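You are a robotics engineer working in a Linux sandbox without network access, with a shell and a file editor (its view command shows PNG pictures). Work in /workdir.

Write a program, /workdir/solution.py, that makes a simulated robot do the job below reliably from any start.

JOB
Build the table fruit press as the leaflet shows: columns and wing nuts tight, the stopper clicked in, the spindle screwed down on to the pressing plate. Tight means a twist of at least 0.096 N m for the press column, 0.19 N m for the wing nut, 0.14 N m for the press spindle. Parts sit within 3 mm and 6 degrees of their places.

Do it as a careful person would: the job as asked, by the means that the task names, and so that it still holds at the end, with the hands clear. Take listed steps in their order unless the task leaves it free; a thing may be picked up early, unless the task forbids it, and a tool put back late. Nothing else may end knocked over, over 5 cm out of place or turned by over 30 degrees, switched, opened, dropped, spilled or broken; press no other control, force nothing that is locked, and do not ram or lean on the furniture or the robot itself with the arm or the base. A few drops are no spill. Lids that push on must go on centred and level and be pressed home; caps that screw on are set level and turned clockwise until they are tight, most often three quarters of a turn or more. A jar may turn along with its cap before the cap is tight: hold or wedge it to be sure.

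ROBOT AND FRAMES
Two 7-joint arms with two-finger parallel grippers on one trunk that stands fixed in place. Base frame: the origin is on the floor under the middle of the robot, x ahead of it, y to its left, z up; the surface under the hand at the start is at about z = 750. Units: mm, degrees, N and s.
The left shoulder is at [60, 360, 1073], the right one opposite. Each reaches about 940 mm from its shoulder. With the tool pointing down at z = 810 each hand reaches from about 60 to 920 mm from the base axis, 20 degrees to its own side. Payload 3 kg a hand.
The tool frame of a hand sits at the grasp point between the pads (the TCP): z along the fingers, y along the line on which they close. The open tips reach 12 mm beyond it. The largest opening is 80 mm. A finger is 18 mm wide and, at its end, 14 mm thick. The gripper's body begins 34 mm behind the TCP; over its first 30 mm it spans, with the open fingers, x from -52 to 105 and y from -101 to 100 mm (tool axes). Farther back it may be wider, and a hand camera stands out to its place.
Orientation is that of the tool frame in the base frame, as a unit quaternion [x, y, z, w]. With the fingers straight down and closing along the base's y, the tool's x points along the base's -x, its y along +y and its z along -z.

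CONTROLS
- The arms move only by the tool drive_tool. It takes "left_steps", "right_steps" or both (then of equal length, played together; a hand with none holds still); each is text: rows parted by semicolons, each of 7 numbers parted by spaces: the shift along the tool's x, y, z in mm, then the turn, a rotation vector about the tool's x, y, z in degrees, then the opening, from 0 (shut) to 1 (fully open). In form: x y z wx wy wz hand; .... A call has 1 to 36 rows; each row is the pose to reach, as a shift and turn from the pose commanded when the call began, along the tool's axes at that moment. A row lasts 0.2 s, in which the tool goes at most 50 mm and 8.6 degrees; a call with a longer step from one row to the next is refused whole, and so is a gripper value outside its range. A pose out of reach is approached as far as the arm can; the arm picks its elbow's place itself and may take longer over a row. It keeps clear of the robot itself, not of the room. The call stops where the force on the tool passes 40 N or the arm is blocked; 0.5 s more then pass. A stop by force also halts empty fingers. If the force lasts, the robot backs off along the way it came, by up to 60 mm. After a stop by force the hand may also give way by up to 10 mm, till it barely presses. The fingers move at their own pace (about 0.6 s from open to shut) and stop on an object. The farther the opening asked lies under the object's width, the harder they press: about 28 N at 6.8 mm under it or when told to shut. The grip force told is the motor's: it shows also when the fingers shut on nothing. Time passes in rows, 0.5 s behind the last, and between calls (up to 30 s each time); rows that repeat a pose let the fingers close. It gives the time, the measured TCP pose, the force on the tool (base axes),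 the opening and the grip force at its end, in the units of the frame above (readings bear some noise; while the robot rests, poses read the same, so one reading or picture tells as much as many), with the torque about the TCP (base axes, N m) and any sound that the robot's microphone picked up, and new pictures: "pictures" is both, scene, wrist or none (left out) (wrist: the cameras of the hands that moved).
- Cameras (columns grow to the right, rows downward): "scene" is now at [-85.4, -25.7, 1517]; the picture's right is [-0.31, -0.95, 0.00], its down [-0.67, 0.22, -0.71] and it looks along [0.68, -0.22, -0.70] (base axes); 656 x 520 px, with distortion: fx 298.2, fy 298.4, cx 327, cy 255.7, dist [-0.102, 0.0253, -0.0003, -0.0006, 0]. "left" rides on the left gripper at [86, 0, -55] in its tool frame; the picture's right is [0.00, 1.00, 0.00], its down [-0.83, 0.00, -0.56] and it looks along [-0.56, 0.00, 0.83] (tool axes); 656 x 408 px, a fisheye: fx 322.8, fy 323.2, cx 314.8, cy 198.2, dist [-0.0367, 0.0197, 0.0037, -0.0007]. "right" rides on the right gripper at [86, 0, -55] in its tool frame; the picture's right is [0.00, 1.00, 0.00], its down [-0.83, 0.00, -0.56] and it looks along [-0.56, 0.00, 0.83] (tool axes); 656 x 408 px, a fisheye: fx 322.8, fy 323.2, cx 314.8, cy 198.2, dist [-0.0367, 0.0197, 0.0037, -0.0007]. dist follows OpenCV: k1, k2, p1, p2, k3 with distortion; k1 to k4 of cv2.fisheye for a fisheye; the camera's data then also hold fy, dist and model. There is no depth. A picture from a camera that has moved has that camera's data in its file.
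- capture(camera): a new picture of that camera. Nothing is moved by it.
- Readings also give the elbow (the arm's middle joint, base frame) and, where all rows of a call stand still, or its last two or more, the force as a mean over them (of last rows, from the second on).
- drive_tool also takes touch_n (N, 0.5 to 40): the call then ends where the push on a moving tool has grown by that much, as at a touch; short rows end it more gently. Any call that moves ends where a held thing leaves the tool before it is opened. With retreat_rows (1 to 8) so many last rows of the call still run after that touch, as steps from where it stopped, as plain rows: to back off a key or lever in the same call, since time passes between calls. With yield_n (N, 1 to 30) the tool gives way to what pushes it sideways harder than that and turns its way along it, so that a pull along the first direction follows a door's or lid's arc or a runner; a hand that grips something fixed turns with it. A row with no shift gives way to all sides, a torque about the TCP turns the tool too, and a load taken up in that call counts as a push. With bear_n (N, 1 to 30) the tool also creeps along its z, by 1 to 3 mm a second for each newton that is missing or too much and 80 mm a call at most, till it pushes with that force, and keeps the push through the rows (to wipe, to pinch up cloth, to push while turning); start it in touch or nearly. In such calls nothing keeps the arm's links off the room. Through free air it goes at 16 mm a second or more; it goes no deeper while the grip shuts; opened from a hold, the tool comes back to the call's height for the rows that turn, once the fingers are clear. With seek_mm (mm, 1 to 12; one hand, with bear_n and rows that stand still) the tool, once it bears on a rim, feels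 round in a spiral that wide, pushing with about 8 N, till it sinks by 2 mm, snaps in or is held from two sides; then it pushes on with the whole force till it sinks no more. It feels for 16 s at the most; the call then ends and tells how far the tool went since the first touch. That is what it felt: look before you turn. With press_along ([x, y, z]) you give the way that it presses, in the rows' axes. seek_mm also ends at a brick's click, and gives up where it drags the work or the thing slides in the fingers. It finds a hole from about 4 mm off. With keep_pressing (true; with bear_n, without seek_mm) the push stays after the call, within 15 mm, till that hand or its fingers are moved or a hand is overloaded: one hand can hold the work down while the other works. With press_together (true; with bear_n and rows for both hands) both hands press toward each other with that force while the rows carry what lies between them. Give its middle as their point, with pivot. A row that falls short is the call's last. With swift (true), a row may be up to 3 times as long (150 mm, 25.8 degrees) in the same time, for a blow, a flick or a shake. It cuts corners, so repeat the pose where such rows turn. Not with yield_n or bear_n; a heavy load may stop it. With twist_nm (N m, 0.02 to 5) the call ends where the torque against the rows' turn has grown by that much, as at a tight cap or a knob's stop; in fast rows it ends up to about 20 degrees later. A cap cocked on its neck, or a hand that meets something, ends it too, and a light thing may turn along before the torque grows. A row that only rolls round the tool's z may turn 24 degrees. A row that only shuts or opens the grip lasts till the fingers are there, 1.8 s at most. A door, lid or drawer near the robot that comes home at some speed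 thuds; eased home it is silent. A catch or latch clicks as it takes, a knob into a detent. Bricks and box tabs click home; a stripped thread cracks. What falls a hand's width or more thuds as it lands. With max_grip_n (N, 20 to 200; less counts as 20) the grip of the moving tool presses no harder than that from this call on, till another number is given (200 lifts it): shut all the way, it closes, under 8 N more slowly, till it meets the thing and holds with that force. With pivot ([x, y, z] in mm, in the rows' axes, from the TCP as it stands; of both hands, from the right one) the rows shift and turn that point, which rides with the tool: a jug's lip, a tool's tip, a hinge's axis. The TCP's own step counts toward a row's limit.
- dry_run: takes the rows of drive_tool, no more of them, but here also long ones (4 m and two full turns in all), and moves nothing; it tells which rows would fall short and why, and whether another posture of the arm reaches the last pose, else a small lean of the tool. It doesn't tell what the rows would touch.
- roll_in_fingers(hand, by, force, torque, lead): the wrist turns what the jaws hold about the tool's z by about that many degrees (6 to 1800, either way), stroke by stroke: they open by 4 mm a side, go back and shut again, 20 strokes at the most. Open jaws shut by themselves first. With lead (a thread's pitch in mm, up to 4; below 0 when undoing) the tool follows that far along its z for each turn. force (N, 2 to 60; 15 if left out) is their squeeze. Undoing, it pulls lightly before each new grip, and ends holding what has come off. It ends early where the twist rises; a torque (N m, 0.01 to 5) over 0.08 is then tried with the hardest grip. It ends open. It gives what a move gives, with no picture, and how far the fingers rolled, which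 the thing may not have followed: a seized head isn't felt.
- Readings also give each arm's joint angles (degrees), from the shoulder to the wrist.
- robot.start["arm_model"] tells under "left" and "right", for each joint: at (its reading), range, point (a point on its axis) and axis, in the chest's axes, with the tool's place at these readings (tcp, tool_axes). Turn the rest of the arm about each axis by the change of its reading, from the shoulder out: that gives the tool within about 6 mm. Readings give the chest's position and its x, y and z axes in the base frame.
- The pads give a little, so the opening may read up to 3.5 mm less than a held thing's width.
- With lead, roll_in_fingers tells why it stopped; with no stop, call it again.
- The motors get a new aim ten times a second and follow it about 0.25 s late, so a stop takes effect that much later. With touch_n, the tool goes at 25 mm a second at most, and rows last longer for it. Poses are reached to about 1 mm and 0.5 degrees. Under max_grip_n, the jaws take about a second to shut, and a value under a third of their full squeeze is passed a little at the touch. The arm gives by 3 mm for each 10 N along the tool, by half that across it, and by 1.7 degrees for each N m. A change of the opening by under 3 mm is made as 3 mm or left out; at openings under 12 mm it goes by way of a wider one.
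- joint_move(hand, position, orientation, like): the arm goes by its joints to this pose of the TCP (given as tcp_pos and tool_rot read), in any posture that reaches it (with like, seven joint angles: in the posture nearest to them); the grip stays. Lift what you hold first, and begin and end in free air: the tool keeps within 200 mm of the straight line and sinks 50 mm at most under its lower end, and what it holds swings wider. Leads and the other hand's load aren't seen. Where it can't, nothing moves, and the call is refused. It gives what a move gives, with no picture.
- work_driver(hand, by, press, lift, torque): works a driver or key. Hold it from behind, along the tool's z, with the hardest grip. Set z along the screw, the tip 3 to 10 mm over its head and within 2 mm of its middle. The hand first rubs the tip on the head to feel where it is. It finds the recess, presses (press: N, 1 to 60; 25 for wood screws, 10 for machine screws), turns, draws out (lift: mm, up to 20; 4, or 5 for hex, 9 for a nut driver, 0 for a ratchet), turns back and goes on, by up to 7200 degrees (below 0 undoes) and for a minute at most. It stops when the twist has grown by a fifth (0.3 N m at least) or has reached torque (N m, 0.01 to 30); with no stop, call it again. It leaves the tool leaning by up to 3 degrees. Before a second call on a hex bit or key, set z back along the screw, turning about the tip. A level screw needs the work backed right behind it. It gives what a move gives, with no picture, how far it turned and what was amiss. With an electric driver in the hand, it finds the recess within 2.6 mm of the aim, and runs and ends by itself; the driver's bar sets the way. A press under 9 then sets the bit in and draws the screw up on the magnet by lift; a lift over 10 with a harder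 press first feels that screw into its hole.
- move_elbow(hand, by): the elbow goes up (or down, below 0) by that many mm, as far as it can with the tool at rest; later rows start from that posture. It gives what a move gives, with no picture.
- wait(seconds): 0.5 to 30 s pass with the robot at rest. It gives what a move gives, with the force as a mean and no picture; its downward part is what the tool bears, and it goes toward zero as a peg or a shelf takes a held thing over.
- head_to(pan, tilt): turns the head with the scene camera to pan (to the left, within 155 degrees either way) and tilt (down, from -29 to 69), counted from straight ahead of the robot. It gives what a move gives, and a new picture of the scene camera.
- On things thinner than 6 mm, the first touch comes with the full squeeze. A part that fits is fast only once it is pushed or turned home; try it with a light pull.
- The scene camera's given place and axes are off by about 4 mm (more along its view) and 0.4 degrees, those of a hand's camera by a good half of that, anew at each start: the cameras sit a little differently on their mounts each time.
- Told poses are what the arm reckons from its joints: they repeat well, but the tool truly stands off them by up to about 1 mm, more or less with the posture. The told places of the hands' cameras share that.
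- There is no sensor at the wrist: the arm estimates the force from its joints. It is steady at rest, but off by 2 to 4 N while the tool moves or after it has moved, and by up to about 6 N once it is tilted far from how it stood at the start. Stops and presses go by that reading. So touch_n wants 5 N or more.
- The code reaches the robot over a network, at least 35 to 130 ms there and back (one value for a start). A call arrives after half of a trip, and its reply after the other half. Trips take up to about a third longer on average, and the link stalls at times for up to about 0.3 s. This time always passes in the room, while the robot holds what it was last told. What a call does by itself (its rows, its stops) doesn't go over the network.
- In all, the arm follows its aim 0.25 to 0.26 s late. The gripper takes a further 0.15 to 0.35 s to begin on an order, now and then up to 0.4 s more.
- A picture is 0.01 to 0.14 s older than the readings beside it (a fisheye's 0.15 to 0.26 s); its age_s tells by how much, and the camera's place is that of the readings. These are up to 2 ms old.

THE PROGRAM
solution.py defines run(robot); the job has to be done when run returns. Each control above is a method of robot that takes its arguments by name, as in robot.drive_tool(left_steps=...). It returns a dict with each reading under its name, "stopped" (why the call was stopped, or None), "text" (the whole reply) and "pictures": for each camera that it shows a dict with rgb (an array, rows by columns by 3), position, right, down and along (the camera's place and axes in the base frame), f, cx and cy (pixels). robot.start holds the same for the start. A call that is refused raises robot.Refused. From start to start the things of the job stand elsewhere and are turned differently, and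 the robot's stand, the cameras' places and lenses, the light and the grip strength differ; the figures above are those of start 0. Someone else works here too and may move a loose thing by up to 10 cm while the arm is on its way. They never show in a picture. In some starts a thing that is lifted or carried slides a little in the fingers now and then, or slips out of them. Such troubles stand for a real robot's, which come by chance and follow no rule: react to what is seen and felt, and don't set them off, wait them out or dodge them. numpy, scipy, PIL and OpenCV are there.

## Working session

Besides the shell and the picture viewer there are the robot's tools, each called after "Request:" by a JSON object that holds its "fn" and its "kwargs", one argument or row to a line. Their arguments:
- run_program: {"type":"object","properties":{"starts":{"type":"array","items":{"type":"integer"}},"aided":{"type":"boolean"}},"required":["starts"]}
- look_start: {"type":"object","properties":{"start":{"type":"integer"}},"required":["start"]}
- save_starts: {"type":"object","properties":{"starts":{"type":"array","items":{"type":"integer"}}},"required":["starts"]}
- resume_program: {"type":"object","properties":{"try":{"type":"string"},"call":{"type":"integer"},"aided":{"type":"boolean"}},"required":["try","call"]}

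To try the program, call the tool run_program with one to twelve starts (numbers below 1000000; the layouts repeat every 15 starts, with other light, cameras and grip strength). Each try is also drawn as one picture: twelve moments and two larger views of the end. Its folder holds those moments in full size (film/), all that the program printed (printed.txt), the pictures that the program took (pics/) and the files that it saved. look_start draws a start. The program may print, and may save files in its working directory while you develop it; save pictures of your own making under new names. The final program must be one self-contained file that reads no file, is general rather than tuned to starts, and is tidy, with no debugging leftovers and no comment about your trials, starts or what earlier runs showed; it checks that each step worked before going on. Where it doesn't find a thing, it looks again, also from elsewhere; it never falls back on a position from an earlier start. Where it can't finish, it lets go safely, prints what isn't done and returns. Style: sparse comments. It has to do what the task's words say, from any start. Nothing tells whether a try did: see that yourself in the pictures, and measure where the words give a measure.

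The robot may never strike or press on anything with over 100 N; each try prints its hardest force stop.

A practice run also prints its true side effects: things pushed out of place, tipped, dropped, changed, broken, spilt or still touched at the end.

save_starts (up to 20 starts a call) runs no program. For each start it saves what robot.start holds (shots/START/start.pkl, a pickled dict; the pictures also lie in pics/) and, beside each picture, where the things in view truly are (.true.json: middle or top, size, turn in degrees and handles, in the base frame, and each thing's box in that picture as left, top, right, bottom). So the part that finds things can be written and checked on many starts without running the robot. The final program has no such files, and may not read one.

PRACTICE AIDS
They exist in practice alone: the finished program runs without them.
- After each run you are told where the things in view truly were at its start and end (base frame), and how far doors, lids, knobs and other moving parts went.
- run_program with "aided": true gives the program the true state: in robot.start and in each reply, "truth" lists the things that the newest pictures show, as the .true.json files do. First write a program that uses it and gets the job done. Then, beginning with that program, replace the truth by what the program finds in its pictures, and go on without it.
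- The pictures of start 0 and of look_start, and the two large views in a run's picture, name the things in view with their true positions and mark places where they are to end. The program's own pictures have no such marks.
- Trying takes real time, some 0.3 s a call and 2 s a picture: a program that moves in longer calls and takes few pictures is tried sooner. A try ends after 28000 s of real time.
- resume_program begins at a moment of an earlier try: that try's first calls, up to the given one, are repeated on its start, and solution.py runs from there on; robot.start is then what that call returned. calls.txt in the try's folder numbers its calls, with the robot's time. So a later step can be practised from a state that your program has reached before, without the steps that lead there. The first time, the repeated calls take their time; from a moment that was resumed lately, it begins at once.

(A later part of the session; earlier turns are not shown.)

Request:
{"fn": "run_program", "kwargs": {
  "starts": [1,2,3,4,5,7,8,10,11,12,13,14],
  "aided": true
}}

```text
start 1: the simulator could not run this start; take another

start 2: the program ran to its end; ended at 341 s after 274 calls; force stops 0; side effects: none; picture: runs/013_start2/film.png
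truly, at the start (base frame, mm): basket slat middle [552.0, 262.0, 808.0], turned 0.0 degrees; basket slat middle [552.0, 216.0, 808.0], turned 0.0 degrees; basket slat middle [552.0, 170.0, 808.0], turned 0.0 degrees; basket slat middle [552.0, 124.0, 808.0], turned 0.0 degrees; basket slat middle [552.0, 78.0, 808.0], turned 0.0 degrees; basket slat middle [608.0, 262.0, 808.0], turned 0.0 degrees; basket slat middle [608.0, 216.0, 808.0], turned 0.0 degrees; basket slat middle [608.0, 170.0, 808.0], turned 0.0 degrees; basket slat middle [608.0, 124.0, 808.0], turned 0.0 degrees; basket slat middle [608.0, 78.0, 808.0], turned 0.0 degrees; basket hoop middle [790.0, 272.0, 769.0], turned -134.0 degrees; pressing plate middle [643.0, -485.0, 811.0], turned -165.0 degrees; cross bar middle [780.0, -110.0, 783.0], turned -90.0 degrees; drain stopper middle [725.0, -318.0, 770.0], turned 26.0 degrees; press column middle [615.0, -300.0, 825.0], turned -90.0 degrees; press column middle [680.0, -300.0, 825.0], turned -90.0 degrees
truly, at the end (base frame, mm): basket slat middle [552.0, 262.0, 808.0], turned 0.0 degrees; basket slat middle [552.0, 216.0, 808.0], turned 0.0 degrees; basket slat middle [552.0, 170.0, 808.0], turned 0.0 degrees; basket slat middle [552.0, 124.0, 808.0], turned 0.0 degrees; basket slat middle [552.0, 78.0, 808.0], turned 0.0 degrees; basket slat middle [608.0, 262.0, 808.0], turned 0.0 degrees; basket slat middle [608.0, 216.0, 808.0], turned 0.0 degrees; basket slat middle [608.0, 170.0, 808.0], turned 0.0 degrees; basket slat middle [608.0, 124.0, 808.0], turned 0.0 degrees; basket slat middle [608.0, 78.0, 808.0], turned 0.0 degrees; basket hoop middle [790.0, 272.0, 769.0], turned -134.0 degrees; pressing plate middle [643.0, -485.0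, 811.0], turned -165.0 degrees; cross bar middle [780.0, -110.0, 783.0], turned -90.0 degrees; drain stopper middle [559.0, -110.0, 800.0], turned 152.0 degrees; press column middle [615.0, -300.0, 825.0], turned -90.0 degrees; press column middle [680.0, -300.0, 825.0], turned -90.0 degrees
t arm did not get there
235 slat: the right arm did not get there
238 slat: the right arm did not get there
240 slat: the right arm did not get there
243 slat: the right arm did not get there
245 slat: the right arm did not get there
247 slat: the right arm did not get there
250 slat: the right arm did not get there
252 slat: the right arm did not get there
254 slat: the right arm did not get there
257 slat: the right arm did not get there
260 slat: the right arm did not get there
260                             ~^^^^^^^^^^^^
  File "solution.py", line 1677, in mount
    raise Trouble('the %s could not be mounted' % part.kind.name)
<run_path>.Trouble: the slat could not be mounted

262 slat: the right arm did not get there
265 slat: the right arm did not get there
267 slat: the right arm did not get there
270 slat: the right arm did not get there
273 slat: the right arm did not get there
275 slat: the right arm did not get there
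277 slat: the right arm did not get there
279 slat: the right arm did not get there
282 slat: the right arm did not get there
285 slat: the right arm did not get there
287 slat: the right arm did not get there
289 slat: the right arm did not get there
289                             ~^^^^^^^^^^^^
  File "solution.py", line 1677, in mount
    raise Trouble('the %s could not be mounted' % part.kind.name)
<run_path>.Trouble: the slat could not be mounted

292 slat: the right arm did not get there
294 slat: the right arm did not get there
296 slat: the right arm did not get there
298 slat: the right arm did not get there
301 slat: the right arm did not get there
304 slat: the right arm did not get there
306 slat: the right arm did not get there
308 slat: the right arm did not get there
310 slat: the right arm did not get there
313 slat: the right arm did not get there
315 slat: the right arm did not get there
318 slat: the right arm did not get there
318                             ~^^^^^^^^^^^^
  File "solution.py", line 1677, in mount
    raise Trouble('the %s could not be mounted' % part.kind.name)
<run_path>.Trouble: the slat could not be mounted

321 slat: the right arm did not get there
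323 slat: the right arm did not get there
326 slat: the right arm did not get there
328 slat: the right arm did not get there
330 slat: the right arm did not get there
332 slat: the right arm did not get there
335 slat: the right arm did not get there
337 slat: the right arm did not get there
339 slat: the right arm did not get there
340 time cap

start 3: the program ran to its end; ended at 358 s after 102 calls; force stops 0; side effects: none; picture: runs/013_start3/film.png
truly, at the start (base frame, mm): basket slat middle [552.0, 212.0, 808.0], turned 0.0 degrees; basket slat middle [552.0, 166.0, 808.0], turned 0.0 degrees; basket slat middle [552.0, 120.0, 808.0], turned 0.0 degrees; basket slat middle [552.0, 74.0, 808.0], turned 0.0 degrees; basket slat middle [552.0, 28.0, 808.0], turned 0.0 degrees; basket slat middle [608.0, 212.0, 808.0], turned 0.0 degrees; basket slat middle [608.0, 166.0, 808.0], turned 0.0 degrees; basket slat middle [608.0, 120.0, 808.0], turned 0.0 degrees; basket slat middle [608.0, 74.0, 808.0], turned 0.0 degrees; basket slat middle [608.0, 28.0, 808.0], turned 0.0 degrees; basket hoop middle [792.0, 123.0, 771.0], turned 2.0 degrees; pressing plate middle [747.0, -505.0, 811.0], turned -152.0 degrees; cross bar middle [780.0, -160.0, 783.0], turned -90.0 degrees; drain stopper middle [806.0, -318.0, 770.0], turned 50.0 degrees; press column middle [615.0, -350.0, 825.0], turned -90.0 degrees; press column middle [680.0, -350.0, 825.0], turned -90.0 degrees
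truly, at the end (base frame, mm): basket slat middle [552.0, 212.0, 808.0], turned 0.0 degrees; basket slat middle [552.0, 166.0, 808.0], turned 0.0 degrees; basket slat middle [552.0, 120.0, 808.0], turned 0.0 degrees; basket slat middle [552.0, 74.0, 808.0], turned 0.0 degrees; basket slat middle [552.0, 28.0, 808.0], turned 0.0 degrees; basket slat middle [608.0, 212.0, 808.0], turned 0.0 degrees; basket slat middle [608.0, 166.0, 808.0], turned 0.0 degrees; basket slat middle [608.0, 120.0, 808.0], turned 0.0 degrees; basket slat middle [608.0, 74.0, 808.0], turned 0.0 degrees; basket slat middle [608.0, 28.0, 808.0], turned 0.0 degrees; basket hoop middle [792.0, 123.0, 771.0], turned 2.0 degrees; pressing plate middle [747.0, -505.0, 811.0], turned -152.0 degrees; cross bar middle [780.0, -160.0, 783.0], turned -90.0 degrees; press column middle [630.0, -55.0, 862.0], turned -60.0 degrees; press column middle [630.0, -265.0, 862.0], turned -75.0 degrees; wing nut middle [509.0, -238.0, 772.0], turned 67.0 degrees
262 column: it does not get tight
357 time cap

start 4: the program ran to its end; ended at 342 s after 162 calls; force stops 0; side effects: tp column2 is still touched; picture: runs/013_start4/film.png
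truly, at the start (base frame, mm): basket slat middle [552.0, 162.0, 808.0], turned 0.0 degrees; basket slat middle [552.0, 116.0, 808.0], turned 0.0 degrees; basket slat middle [552.0, 70.0, 808.0], turned 0.0 degrees; basket slat middle [552.0, 24.0, 808.0], turned 0.0 degrees; basket slat middle [552.0, -22.0, 808.0], turned 0.0 degrees; basket slat middle [608.0, 162.0, 808.0], turned 0.0 degrees; basket slat middle [608.0, 116.0, 808.0], turned 0.0 degrees; basket slat middle [608.0, 70.0, 808.0], turned 0.0 degrees; basket slat middle [608.0, 24.0, 808.0], turned 0.0 degrees; basket slat middle [608.0, -22.0, 808.0], turned 0.0 degrees; basket hoop middle [802.0, 166.0, 769.0], turned -39.0 degrees; pressing plate middle [720.0, -584.0, 811.0], turned 60.0 degrees; cross bar middle [780.0, -210.0, 783.0], turned -90.0 degrees; drain stopper middle [512.0, -139.0, 770.0], turned -137.0 degrees; press column middle [615.0, -400.0, 825.0], turned -90.0 degrees; press column middle [680.0, -400.0, 825.0], turned -90.0 degrees
truly, at the end (base frame, mm): basket slat middle [552.0, 162.0, 808.0], turned 0.0 degrees; basket slat middle [552.0, 116.0, 808.0], turned 0.0 degrees; basket slat middle [552.0, 70.0, 808.0], turned 0.0 degrees; basket slat middle [552.0, 24.0, 808.0], turned 0.0 degrees; basket slat middle [552.0, -22.0, 808.0], turned 0.0 degrees; basket slat middle [608.0, 162.0, 808.0], turned 0.0 degrees; basket slat middle [608.0, 116.0, 808.0], turned 0.0 degrees; basket slat middle [608.0, 70.0, 808.0], turned 0.0 degrees; basket slat middle [608.0, 24.0, 808.0], turned 0.0 degrees; basket slat middle [608.0, -22.0, 808.0], turned 0.0 degrees; basket hoop middle [802.0, 166.0, 769.0], turned -39.0 degrees; pressing plate middle [720.0, -584.0,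 811.0], turned 60.0 degrees; cross bar middle [631.0, -211.0, 907.0], turned -90.0 degrees; drain stopper middle [512.0, -139.0, 770.0], turned -137.0 degrees; press column middle [630.0, -315.0, 862.0], turned -90.0 degrees; press column middle [630.0, -105.0, 862.0], turned -75.0 degrees
342 time cap

start 5: the simulator could not run this start; take another

start 7: the program ran to its end; ended at 345 s after 176 calls; force stops 1, the hardest at 40 N; side effects: tp spindle is still touched; picture: runs/013_start7/film.png
truly, at the start (base frame, mm): basket slat middle [552.0, 312.0, 808.0], turned 0.0 degrees; basket slat middle [552.0, 266.0, 808.0], turned 0.0 degrees; basket slat middle [552.0, 220.0, 808.0], turned 0.0 degrees; basket slat middle [552.0, 174.0, 808.0], turned 0.0 degrees; basket slat middle [552.0, 128.0, 808.0], turned 0.0 degrees; basket slat middle [608.0, 312.0, 808.0], turned 0.0 degrees; basket slat middle [608.0, 266.0, 808.0], turned 0.0 degrees; basket slat middle [608.0, 220.0, 808.0], turned 0.0 degrees; basket slat middle [608.0, 174.0, 808.0], turned 0.0 degrees; basket slat middle [608.0, 128.0, 808.0], turned 0.0 degrees; basket hoop middle [737.0, 219.0, 771.0], turned -44.0 degrees; pressing plate middle [723.0, -430.0, 811.0], turned -177.0 degrees; cross bar middle [780.0, -60.0, 783.0], turned -90.0 degrees; drain stopper middle [722.0, -283.0, 770.0], turned -7.0 degrees; press column middle [615.0, -250.0, 825.0], turned -90.0 degrees; press column middle [680.0, -250.0, 825.0], turned -90.0 degrees
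truly, at the end (base frame, mm): basket slat middle [552.0, 312.0, 808.0], turned 0.0 degrees; basket slat middle [552.0, 266.0, 808.0], turned 0.0 degrees; basket slat middle [552.0, 220.0, 808.0], turned 0.0 degrees; basket slat middle [552.0, 174.0, 808.0], turned 0.0 degrees; basket slat middle [552.0, 128.0, 808.0], turned 0.0 degrees; basket slat middle [608.0, 312.0, 808.0], turned 0.0 degrees; basket slat middle [608.0, 266.0, 808.0], turned 0.0 degrees; basket slat middle [608.0, 220.0, 808.0], turned 0.0 degrees; basket slat middle [608.0, 174.0, 808.0], turned 0.0 degrees; basket slat middle [608.0, 128.0, 808.0], turned 0.0 degrees; basket hoop middle [737.0, 219.0, 771.0], turned -44.0 degrees; pressing plate middle [724.0, -431.0, 811.0], turned -175.0 degrees; cross bar middle [780.0, -60.0, 783.0], turned -90.0 degrees; drain stopper middle [559.0, -60.0, 799.0], turned 133.0 degrees; press column middle [615.0, -250.0, 825.0], turned -90.0 degrees; press column middle [680.0, -250.0, 825.0], turned -90.0 degrees
200 nut: the fingers did not shut on it
238 spindle: it is no longer where it was
345 time cap

start 8: the program ran to its end; ended at 391 s after 81 calls; force stops 0; side effects: none; picture: runs/013_start8/film.png
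truly, at the start (base frame, mm): basket slat middle [552.0, 262.0, 808.0], turned 0.0 degrees; basket slat middle [552.0, 216.0, 808.0], turned 0.0 degrees; basket slat middle [552.0, 170.0, 808.0], turned 0.0 degrees; basket slat middle [552.0, 124.0, 808.0], turned 0.0 degrees; basket slat middle [552.0, 78.0, 808.0], turned 0.0 degrees; basket slat middle [608.0, 262.0, 808.0], turned 0.0 degrees; basket slat middle [608.0, 216.0, 808.0], turned 0.0 degrees; basket slat middle [608.0, 170.0, 808.0], turned 0.0 degrees; basket slat middle [608.0, 124.0, 808.0], turned 0.0 degrees; basket slat middle [608.0, 78.0, 808.0], turned 0.0 degrees; basket hoop middle [727.0, 159.0, 771.0], turned -173.0 degrees; pressing plate middle [715.0, -435.0, 811.0], turned -90.0 degrees; cross bar middle [780.0, -110.0, 783.0], turned -90.0 degrees; drain stopper middle [722.0, -273.0, 770.0], turned 26.0 degrees; press column middle [615.0, -300.0, 825.0], turned -90.0 degrees; press column middle [680.0, -300.0, 825.0], turned -90.0 degrees
truly, at the end (base frame, mm): basket slat middle [552.0, 262.0, 808.0], turned 0.0 degrees; basket slat middle [552.0, 216.0, 808.0], turned 0.0 degrees; basket slat middle [552.0, 170.0, 808.0], turned 0.0 degrees; basket slat middle [552.0, 124.0, 808.0], turned 0.0 degrees; basket slat middle [552.0, 78.0, 808.0], turned 0.0 degrees; basket slat middle [608.0, 262.0, 808.0], turned 0.0 degrees; basket slat middle [608.0, 216.0, 808.0], turned 0.0 degrees; basket slat middle [608.0, 170.0, 808.0], turned 0.0 degrees; basket slat middle [608.0, 124.0, 808.0], turned 0.0 degrees; basket slat middle [608.0, 78.0, 808.0], turned 0.0 degrees; basket hoop middle [727.0, 159.0, 771.0], turned -173.0 degrees; pressing plate middle [715.0, -435.0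, 811.0], turned -90.0 degrees; cross bar middle [780.0, -110.0, 783.0], turned -90.0 degrees; drain stopper middle [722.0, -273.0, 770.0], turned 25.0 degrees; press column middle [630.0, -216.0, 862.0], turned -75.0 degrees; press column middle [680.0, -300.0, 825.0], turned -90.0 degrees
186 column: it does not get tight
292 column: it does not get tight
391 time cap

start 10: the simulator could not run this start; take another

start 11: the simulator could not run this start; take another

start 12: the simulator could not run this start; take another

start 13: the simulator could not run this start; take another

start 14: the program ran to its end; ended at 341 s after 162 calls; force stops 0; side effects: none; picture: runs/013_start14/film.png
truly, at the start (base frame, mm): basket slat middle [602.0, 212.0, 808.0], turned 0.0 degrees; basket slat middle [602.0, 166.0, 808.0], turned 0.0 degrees; basket slat middle [602.0, 120.0, 808.0], turned 0.0 degrees; basket slat middle [602.0, 74.0, 808.0], turned 0.0 degrees; basket slat middle [602.0, 28.0, 808.0], turned 0.0 degrees; basket slat middle [658.0, 212.0, 808.0], turned 0.0 degrees; basket slat middle [658.0, 166.0, 808.0], turned 0.0 degrees; basket slat middle [658.0, 120.0, 808.0], turned 0.0 degrees; basket slat middle [658.0, 74.0, 808.0], turned 0.0 degrees; basket slat middle [658.0, 28.0, 808.0], turned 0.0 degrees; basket hoop middle [829.0, 198.0, 771.0], turned 163.0 degrees; pressing plate middle [809.0, -532.0, 811.0], turned 23.0 degrees; cross bar middle [830.0, -160.0, 783.0], turned -90.0 degrees; drain stopper middle [731.0, -387.0, 770.0], turned -3.0 degrees; press column middle [665.0, -350.0, 825.0], turned -90.0 degrees; press column middle [730.0, -350.0, 825.0], turned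 -90.0 degrees
truly, at the end (base frame, mm): basket slat middle [602.0, 212.0, 808.0], turned 0.0 degrees; basket slat middle [602.0, 166.0, 808.0], turned 0.0 degrees; basket slat middle [602.0, 120.0, 808.0], turned 0.0 degrees; basket slat middle [602.0, 74.0, 808.0], turned 0.0 degrees; basket slat middle [602.0, 28.0, 808.0], turned 0.0 degrees; basket slat middle [658.0, 212.0, 808.0], turned 0.0 degrees; basket slat middle [658.0, 166.0, 808.0], turned 0.0 degrees; basket slat middle [658.0, 120.0, 808.0], turned 0.0 degrees; basket slat middle [658.0, 74.0, 808.0], turned 0.0 degrees; basket slat middle [658.0, 28.0, 808.0], turned 0.0 degrees; basket hoop middle [829.0, 198.0, 771.0], turned 163.0 degrees; pressing plate middle [809.0, -532.0, 811.0], turned 23.0 degrees; cross bar middle [830.0, -160.0, 783.0], turned -90.0 degrees; drain stopper middle [613.0, -180.0, 795.0], turned 43.0 degrees; press column middle [665.0, -350.0, 825.0], turned -90.0 degrees; press column middle [691.0, -405.0, 782.0], turned -36.0 degrees
253 stopper: it does not sit right
279 stopper: the fingers met something
308 stopper: the fingers met something
340 time cap
```

```bash
cd /workdir; ls runs | tail -14; ls runs/013_start1 2>/dev/null; dmesg 2>/dev/null | tail -5; cat /sys/fs/cgroup/memory.events 2>/dev/null; cat /sys/fs/cgroup/memory.peak /sys/fs/cgroup/memory.max 2>/dev/null; free -m; grep -h real runs/013*/log.txt
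```

```text
012_start1
012_start2
013_start1
013_start10
013_start11
013_start12
013_start13
013_start14
013_start2
013_start3
013_start4
013_start5
013_start7
013_start8
log.txt
pics
printed.txt
solution.py
               total        used        free      shared  buff/cache   available
Mem:            3984         324        3721          13         124        3659
Swap:              0           0           0
  34   41.8 real 1301
  34   40.5 real 1345
  34   43.6 real 1279
  66  133.5 real 1710
  34   42.4 real 1368
  67  126.5 real 1755
  96  210.0 real 2120
 113  235.9 real 2250
  34   42.5 real 1286
  95  174.3 real 1763
  34   41.5 real 1308
```

```bash
cd /workdir; cut -c1-220 runs/013_start2/log.txt | head -150
```

```text
   0    0.0 > take_stock
   0    0.0 EV0 fit:find_bench LEAFLET 0.00 [ 877.8 -227.   750. ] t0.0 y1 d[ 7.8 -7.   0. ] r[-0.   0.   4.1] 
   1    3.2   .l park/go n9 [ 380.   539.5 1100.4] L0 Y0 g80.0 F [-0.  0. -0.] T-0.01 q [-17, -10, -19]   
   2    5.2   .r travel/go n7 [ 579.9 -132.2  931.2] L0 Y15 g80.0 F [2. 2. 1.] T-0.03 q [10, -3, 11]   
   3    5.2   .capture right
   4    7.4   .r travel/go n8 [ 648.5 -159.7  931.1] L0 Y120 g80.0 F [ 0. -0. -0.] T-0.14 q [22, -11, -93]   
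   5    7.4   .capture right
   6    9.5   .r travel/go n7 [664.8 -97.4 931.5] L0 Y210 g80.0 F [ 1. -1.  2.] T0.00 q [37, -23, -172]   
   7    9.5   .capture right
   8   13.5   .r travel/go n17 [602.3 -79.7 931.7] L0 Y-60 g80.0 F [1. 0. 0.] T-0.02 q [-3, 1, 86]   
   9   13.5   .capture right
   9   13.5 EV1 fit:measure_base BASE 0.00 [ 631.7 -110.8  763.5] t0.0 y-0 d[-1.3  1.2  1.5] r[ 0.  -0.  -0.1] 
   9   13.5 EV2 fit:measure_base BASE 0.00 [ 631.8 -110.7  761.9] t0.0 y0 d[ 0.1  0.1 -1.6] r[ 0.  -0.   0.1] 
   9   13.5 agreement 0.61
  10   16.7   .r travel/go n7 [774.5 -83.3 921.4] L0 Y-60 g80.0 F [ 0. -0. -1.] T-0.04 q [-4, 3, 79]   
  11   16.7   .capture right
  12   18.3   .r travel/go n5 [ 747.  -247.6  921.7] L0 Y-75 g80.0 F [-0. -1.  1.] T0.07 q [-9, 6, 80]   
  13   18.3   .capture right
  14   19.9   .r travel/go n5 [ 762.  -415.7  921.5] L0 Y-90 g80.0 F [ 1. -0.  1.] T-0.04 q [-14, 10, 80]   
  15   19.9   .capture right
  16   21.6   .r travel/go n5 [ 666.2 -527.7  921.3] L0 Y-105 g80.0 F [ 0.  0. -1.] T-0.07 q [-20, 11, 82]   
  17   21.6   .capture right
  18   23.2   .r travel/go n5 [ 541.7 -405.5  921.9] L0 Y-90 g80.0 F [ 0. -0. -1.] T-0.02 q [-17, 1, 83]   
  19   23.2   .capture right
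  20   24.9   .r travel/go n5 [ 527.8 -248.   922.5] L0 Y-75 g80.0 F [ 2. -1. -0.] T0.00 q [-7, 0, 87]   
  21   24.9   .capture right
  22   26.5   .r travel/go n5 [462.8 -92.2 921.7] L0 Y-45 g80.0 F [0. 0. 0.] T0.02 q [3, 0, 79]   
  23   26.5   .capture right
  23   26.5 EV3 fit:take_stock BOARD 0.00 [ 631.5 -110.4  761.9] t0.0 y0 d[-0.3  0.2 -0. ] r[ 0.  -0.   0.1] 
  24   30.1   .r park/go n13 [ 380.1 -540.2 1099.3] L0 Y-0 g80.0 F [ 1. -1.  0.] T-0.14 q [-38, -26, -5]   
  25   33.1   .l travel/go n12 [542.5 208.6 921.1] L0 Y-45 g80.0 F [ 0.  1. -0.] T-0.01 q [2, 0, -27]   
  26   33.1   .capture left
  27   34.5   .l travel/go n4 [503.4  86.5 921.7] L0 Y-60 g80.0 F [-1. -0.  0.] T0.07 q [9, -2, -26]   
  28   34.5   .capture left
  29   36.3   .l travel/go n6 [734.1  67.6 921.1] L0 Y-60 g80.0 F [-1.  0.  1.] T-0.03 q [6, -4, -33]   
  30   36.3   .capture left
  31   38.0   .l travel/go n5 [722.  258.4 921.1] L0 Y-45 g80.0 F [-0. -0.  1.] T0.00 q [0, 0, -36]   
  32   38.0   .capture left
  33   40.5   .l travel/go n9 [633.9 202.9 922. ] L0 Y-165 g80.0 F [-0.  1. -0.] T0.03 q [22, -10, -142]   
  34   40.5   .capture left
  34   40.5 EV4 fit:take_stock BOARD 0.00 [ 630.2 -110.4  761.1] t0.0 y0 d[-1.2  0.1 -0.8] r[ 0.   0.  -0.1] 
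  34   40.5 EV5 fit:take_stock LEAFLET 0.00 [ 881.1 -229.6  750. ] t0.1 y2 d[ 3.3 -2.7  0. ] r[0.1 0.  0.9] 
  34   40.5 EV6 take_stock HOOP 0.51 [788.  270.3 761.1] t8.5 y136  | est-true [-1.  -0.6  1.5] tilt 9
  34   40.5 EV7 take_stock PLATE 0.58 [ 645.  -486.   762.1] t0.4 y-2  | est-true [ 1.9 -1.4  0.3] tilt 0
  34   40.5 EV8 take_stock SPINDLE 0.30 [ 572.  -257.3  770. ] t89.6 y-79  
  34   40.5 EV9 take_stock NUT 0.35 [ 787.  -430.   761.9] t0.0 y1  
  34   40.5 EV10 take_stock NUT 0.32 [ 794.7 -281.9  761.9] t0.0 y56  
  34   40.5 EV11 take_stock STOPPER 0.36 [ 723.9 -299.3  769. ] t85.9 y9  | est-true [ 1.8 -0.2  0.3] tilt 85
  34   40.5 lens [(array([-0.4,  2.4, -1. ]), array([ 0.5,  0.4, -0.1])), (array([-0.2,  0.9,  2. ]), array([-0.3,  0.3, -0.2]))]
  34   40.5 real 1345
  34   40.5 > mount stopper
  34   40.5 > find stopper
  35   44.0   .l park/go n15 [ 380.8  541.  1099.2] L0 Y-0 g80.0 F [-1.  0. -0.] T-0.03 q [10, 6, -35]   
  36   47.6   .r travel/go n13 [ 727.4 -345.7  880. ] L0 Y90 g80.0 F [ 1. -1.  0.] T-0.07 q [-39, 32, -107]   
  37   47.6   .capture right
  38   50.9   .r travel/go n7 [ 753.6 -318.7  880.7] L0 Y180 g80.0 F [1. 0. 1.] T-0.09 q [-21, 18, -187]   
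  39   50.9   .capture right
  39   50.9 EV12 find STOPPER 0.48 [ 723.3 -300.7  768.4] t82.2 y9  | est-true [ 1.5 -1.4  1. ] tilt 85
  39   50.9 > plan stopper
  40   50.9   .dry right every row is in reach
  40   50.9 LEG right c5.1  [ 728.8 -333.2  779.1] L37 Y-80 -> seat[ 554.9 -109.3  814.6] L45 Y-14 grip[-0.1  6.1 34.2] w17.5 short4
  40   50.9 > pick stopper
  41   58.9   .r travel/go n21 [ 732.3 -354.4  806.8] L37 Y-81 g29.6 F [0. 1. 1.] T-0.08 q [-39, 69, 39]   
  42   58.9   .capture right
  42   58.9 EV13 fit:pick STOPPER 0.00 [ 723.5 -301.5  768.3] t83.2 y9 d[ 0.2 -0.9 -0.1] r[ 0.9  0.3 -0.6] | est-true [ 1.5 -2.4  0.6] tilt 85
  42   58.9 agreement 0.52
  43   61.2   .r transfer/pick n1 [ 731.3 -349.4  797.9] L38 Y-81 g29.6 F [1. 1. 1.] T0.08 q [-38, 69, 39]   
  44   63.2   .r pick/feel n6 [ 728.  -334.1  778.1] L38 Y-81 g29.6 F [0. 0. 1.] T-0.07 q [-36, 71, 39]   
  45   64.2   .r pick/settle n1 [ 729.1 -334.2  778.3] L38 Y-81 g29.6 F [-0.  0.  1.] T-0.09 q [-36, 70, 39]   
  46   66.3   .r pick/fingers n2 [ 729.  -334.2  778.3] L38 Y-81 g16.5 F [-0.  0.  1.] T-0.09 q [-36, 70, 39]   
  47   67.7   .r transfer/pick n2 [ 728.8 -334.1  802.4] L38 Y-81 g16.5 F [-0.  1. -0.] T-0.13 q [-37, 69, 40]   
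  47   67.7 > put
  48   71.7   .r travel/go n16 [ 554.9 -109.7  838.4] L46 Y-14 g16.5 F [0. 0. 2.] T0.05 q [-47, 48, 25]   
  49   71.7   .capture right
  49   71.7 EV14 fit:see_load BASE 0.00 [ 632.1 -110.6  761.9] t0.0 y-0 d[0.3 0.1 0. ] r[ 0.   0.  -0.3] 
  49   71.7 EV15 see_load STOPPER 0.00 [ 560.9 -111.2  804.4] t0.3 y75 d[ 0.  -0.1  0. ] r[-0. -0. -0.] | est-true [ 0.8 -0.2  1.6] tilt 2
  49   71.7 > enter
  50   74.0   .r put/enter n2 [ 554.9 -108.5  823.3] L46 Y-14 g16.5 F [-1. -0.  2.] T0.08 q [-45, 48, 26]   
  51   74.9   .r enter/settle n1 [ 555.  -108.8  823.2] L46 Y-14 g16.5 F [-1. -0.  1.] T0.09 q [-45, 48, 26]   
  52   75.8   .r enter/settle n1 [ 555.  -108.8  823.2] L46 Y-14 g16.5 F [-1. -0.  1.] T0.08 q [-45, 48, 26]   
  53   76.8   .r enter/settle n1 [ 556.3 -109.1  823.3] L46 Y-14 g16.5 F [-1. -0.  1.] T0.07 q [-45, 48, 26]   
  54   78.9   .r enter/feel n3 [ 555.8 -108.6  821.3] L46 Y-14 g16.5 F [-0. -0.  1.] T-0.01 q [-44, 48, 26] stopped in row 3 (right hand): the force on the tool changed by as much as was asked; the commanded pose now l  
  55   79.8   .r put/enter n1 [ 553.6 -108.7  823.1] L46 Y-14 g16.5 F [-0. -1.  2.] T0.01 q [-45, 49, 26]   
  56   80.8   .r enter/settle n1 [ 553.9 -108.3  824. ] L46 Y-14 g16.5 F [ 0. -0.  1.] T-0.01 q [-45, 49, 26]   
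  57   82.1   .r enter/feel n3 [ 554.6 -108.3  816.3] L46 Y-14 g16.5 F [-2. -1. 16.] T0.16 q [-43, 48, 27]   
  58   83.8   .r enter/feel n2 [ 554.5 -108.2  816.2] L46 Y-14 g16.5 F [-4. -2. 29.] T0.22 q [-44, 49, 27]   
  58   83.8 < enter True left 1.8
  59   86.3   .r let_go/fingers n2 [ 554.2 -108.1  816.9] L46 Y-14 g29.3 F [1. 1. 5.] T0.06 q [-44, 49, 27]   
  60   87.9   .r let_go/back_off n4 [ 529.8 -102.2  830.9] L45 Y-14 g29.3 F [ 0. -1.  2.] T-0.12 q [-48, 51, 27]   
  61   90.5   .r back_off/raise_elbow n1 [ 530.3 -101.6  830.6] L45 Y-14 g29.3 F [1. 0. 2.] T0.00 q [-25, 84, -15]   
  61   90.5 > confirm stopper
  62   90.5   .capture right
  62   90.5 EV16 inspect STOPPER 0.00 [ 561.  -110.9  781. ] t1.7 y75 d[-0.1 -0.5  0.5] r[ 1.7  0.4 -0.3] | est-true [ 2.1 -1.4  0.2] tilt 0
  63   93.3   .r travel/go n9 [536.7 -96.3 912.1] L26 Y-33 g80.0 F [ 0. -0.  1.] T-0.04 q [-25, 163, -94]   
  64   94.8   .r travel/go n4 [536.6 -96.4 912.1] L26 Y-34 g80.0 F [ 0. -0.  1.] T-0.03 q [-24, 164, -93]   
  64   94.8 PRINT stopper: the right arm did not get there
  65   96.0   .r free_hand/fingers n2 [536.6 -96.3 912.1] L26 Y-34 g80.0 F [ 0. -0.  1.] T-0.04 q [-24, 164, -94]   
  66   97.2   .r free_hand/back_off n4 [527.9 -96.3 925.5] L27 Y-33 g80.0 F [0. 0. 1.] T-0.12 q [-25, 162, -92]   
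  66   97.2 > confirm stopper
  67   97.2   .capture right
  67   97.2 EV17 inspect STOPPER 0.34 [ 560.8 -110.7  779.5] t1.4 y75 d[-0.3 -0.4 -0.9] r[ 0.9 -1.1 -0. ] | est-true [ 1.5 -1.  -1.3] tilt 0
  67   97.2 < confirm True 
  67   97.2 > click_in stopper
  68   99.5   .r travel/go n7 [528.1 -97.3 924.7] L26 Y-34 g0.0 F [0. 0. 1.] T0.01 q [-24, 163, -93]   
  69  101.1   .r travel/go n7 [528.7 -98.4 924.2] L26 Y-35 g0.0 F [-0. -0.  1.] T0.05 q [-24, 164, -93]   
  69  101.1 PRINT stopper: the right arm did not get there
  70  102.7   .r free_hand/fingers n2 [528.8 -98.3 924. ] L26 Y-35 g13.9 F [-1. -0.  1.] T0.05 q [-24, 164, -93]   
  71  103.6   .r free_hand/back_off n4 [523.2 -98.5 931.9] L26 Y-35 g13.9 F [-1.  1.  1.] T-0.05 q [-25, 163, -92]   
  71  103.6 > confirm stopper
  72  103.6   .capture right
  72  103.6 EV18 inspect STOPPER 0.38 [ 560.9 -110.7  779.1] t1.2 y75 d[-0.2 -0.3 -0.4] r[ 0.9 -0.6  0.2] | est-true [ 1.7 -1.  -1.7] tilt 0
  72  103.6 < confirm True 
  72  103.6 > click_in stopper
  73  105.6   .r travel/go n7 [524.6 -98.9 930.9] L26 Y-34 g0.0 F [-0.  1.  1.] T-0.02 q [-24, 163, -93]   
  74  107.2   .r travel/go n7 [ 525.9 -100.   929.8] L25 Y-35 g0.0 F [0. 1. 1.] T-0.08 q [-23, 164, -94]   
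  74  107.2 PRINT stopper: the right arm did not get there
  75  108.7   .r free_hand/fingers n2 [ 525.8 -100.1  929.9] L25 Y-35 g13.9 F [-0.  0.  1.] T-0.02 q [-23, 164, -94]   
  76  109.7   .r free_hand/back_off n4 [ 521.  -100.5  937.1] L25 Y-34 g13.9 F [0. 0. 1.] T-0.06 q [-23, 164, -94]   
  76  109.7 > confirm stopper
  77  109.7   .capture right
  77  109.7 EV19 inspect STOPPER 0.45 [ 560.9 -110.7  778.9] t1.4 y75 d[-0.2 -0.4 -0.2] r[ 1.2 -0.7  0.2] | est-true [ 1.7 -1.1 -1.9] tilt 0
  77  109.7 < confirm True 
  77  109.7 > click_in stopper
  78  111.9   .r travel/go n8 [ 521.5 -101.7  936.4] L25 Y-33 g0.0 F [0. 0. 1.] T-0.01 q [-22, 163, -95]   
  79  113.4   .r travel/go n8 [ 522.6 -102.5  935.7] L25 Y-32 g0.0 F [ 0. -1.  1.] T0.01 q [-21, 164, -97]   
  79  113.4 PRINT stopper: the right arm did not get there
  80  115.0   .r free_hand/fingers n2 [ 522.5 -102.5  935.7] L25 Y-32 g13.9 F [ 0. -1.  1.] T0.00 q [-21, 164, -97]   
  81  116.0   .r free_hand/back_off n4 [ 517.6 -103.1  943.1] L25 Y-32 g13.9 F [ 1. -1.  0.] T-0.06 q [-21, 163, -97]   
  81  116.0 > confirm stopper
  82  116.0   .capture right
  82  116.0 EV20 inspect STOPPER 0.33 [ 561.  -110.7  779. ] t1.2 y75 d[-0.1 -0.4  0.2] r[ 1.2 -0.4  0.3] | est-true [ 1.8 -1.1 -1.8] tilt 0
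  82  116.0 < confirm True 
  82  116.0 > click_in stopper
  83  118.0   .r travel/go n9 [ 518.7 -103.9  941.6] L24 Y-29 g0.0 F [ 1. -0.  1.] T-0.03 q [-19, 164, -101]   
  84  119.6   .r travel/go n9 [ 519.7 -105.3  940.7] L24 Y-27 g0.0 F [0. 0. 1.] T-0.03 q [-18, 164, -104]   
  84  119.6 PRINT stopper: the right arm did not get there
  85  121.0   .r free_hand/fingers n2 [ 519.6 -105.4  940.7] L24 Y-27 g13.9 F [0. 0. 1.] T-0.04 q [-18, 164, -104]   
  86  122.0   .r free_hand/back_off n4 [ 515.9 -105.5  947.1] L24 Y-27 g13.9 F [-0. -1. -0.] T-0.04 q [-18, 163, -102]   
  86  122.0 > confirm stopper
  87  122.0   .capture right
  87  122.0 EV21 inspect STOPPER 0.42 [ 561.1 -110.5  779.1] t0.7 y75 d[-0.1 -0.2  0.1] r[ 0.6 -0.4 -0.1] | est-true [ 1.9 -0.7 -1.7] tilt 0
  87  122.0 < confirm True 
  87  122.0 > click_in stopper
  88  124.1   .r travel/go n10 [ 516.8 -106.2  945.8] L24 Y-23 g0.0 F [0. 1. 2.] T-0.07 q [-16, 163, -107]   
  89  125.1   .r travel/go n10 [ 518.6 -107.7  944.9] L23 Y-20 g0.0 F [0. 1. 1.] T0.01 q [-14, 164, -111]   
  89  125.1 PRINT stopper: the right arm did not get there
  90  127.3   .r free_hand/fingers n2 [ 518.4 -107.4  945. ] L23 Y-20 g13.9 F [0. 1. 2.] T0.01 q [-14, 164, -111]   
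  91  128.2   .r free_hand/back_off n4 [ 514.5 -108.3  951.9] L23 Y-20 g13.9 F [1. 0. 2.] T-0.02 q [-14, 163, -110]   
  91  128.2 > confirm stopper
  92  128.2   .capture right
```

```bash
cd /workdir; wc -l src/*.py dev/*.py; ls runs | tail -30
```

```text
   252 src/10_motion.py
   126 src/20_shapes.py
   295 src/30_vision.py
   209 src/35_world.py
   249 src/40_plan.py
   572 src/50_job.py
    64 dev/calib_try.py
    80 dev/camlib.py
    42 dev/dimfit.py
    25 dev/dl.py
   187 dev/expB.py
    93 dev/expC_body.py
    31 dev/expD_body.py
     2 dev/lay.py
    80 dev/lib0.py
   127 dev/mock.py
    11 dev/scrA.py
  1703 dev/sol.py
    35 dev/surv.py
     9 dev/t1.py
    26 dev/t10.py
     9 dev/t11.py
     9 dev/t12.py
    30 dev/t13.py
    10 dev/t14.py
    14 dev/t15.py
     9 dev/t16.py
    11 dev/t17.py
    11 dev/t18.py
    11 dev/t19.py
    29 dev/t2.py
    10 dev/t20.py
     5 dev/t21.py
    10 dev/t3.py
    30 dev/t4.py
     6 dev/t5.py
     9 dev/t6.py
    15 dev/t7.py
    17 dev/t8.py
    11 dev/t9.py
    90 dev/wrap.py
  4564 total
010_start3
010_start5
010_start6
010_start7
010_start9
011_start105
011_start120
011_start135
011_start15
011_start150
011_start30
011_start45
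011_start60
011_start75
011_start90
012_start0
012_start1
012_start2
013_start1
013_start10
013_start11
013_start12
013_start13
013_start14
013_start2
013_start3
013_start4
013_start5
013_start7
013_start8
```

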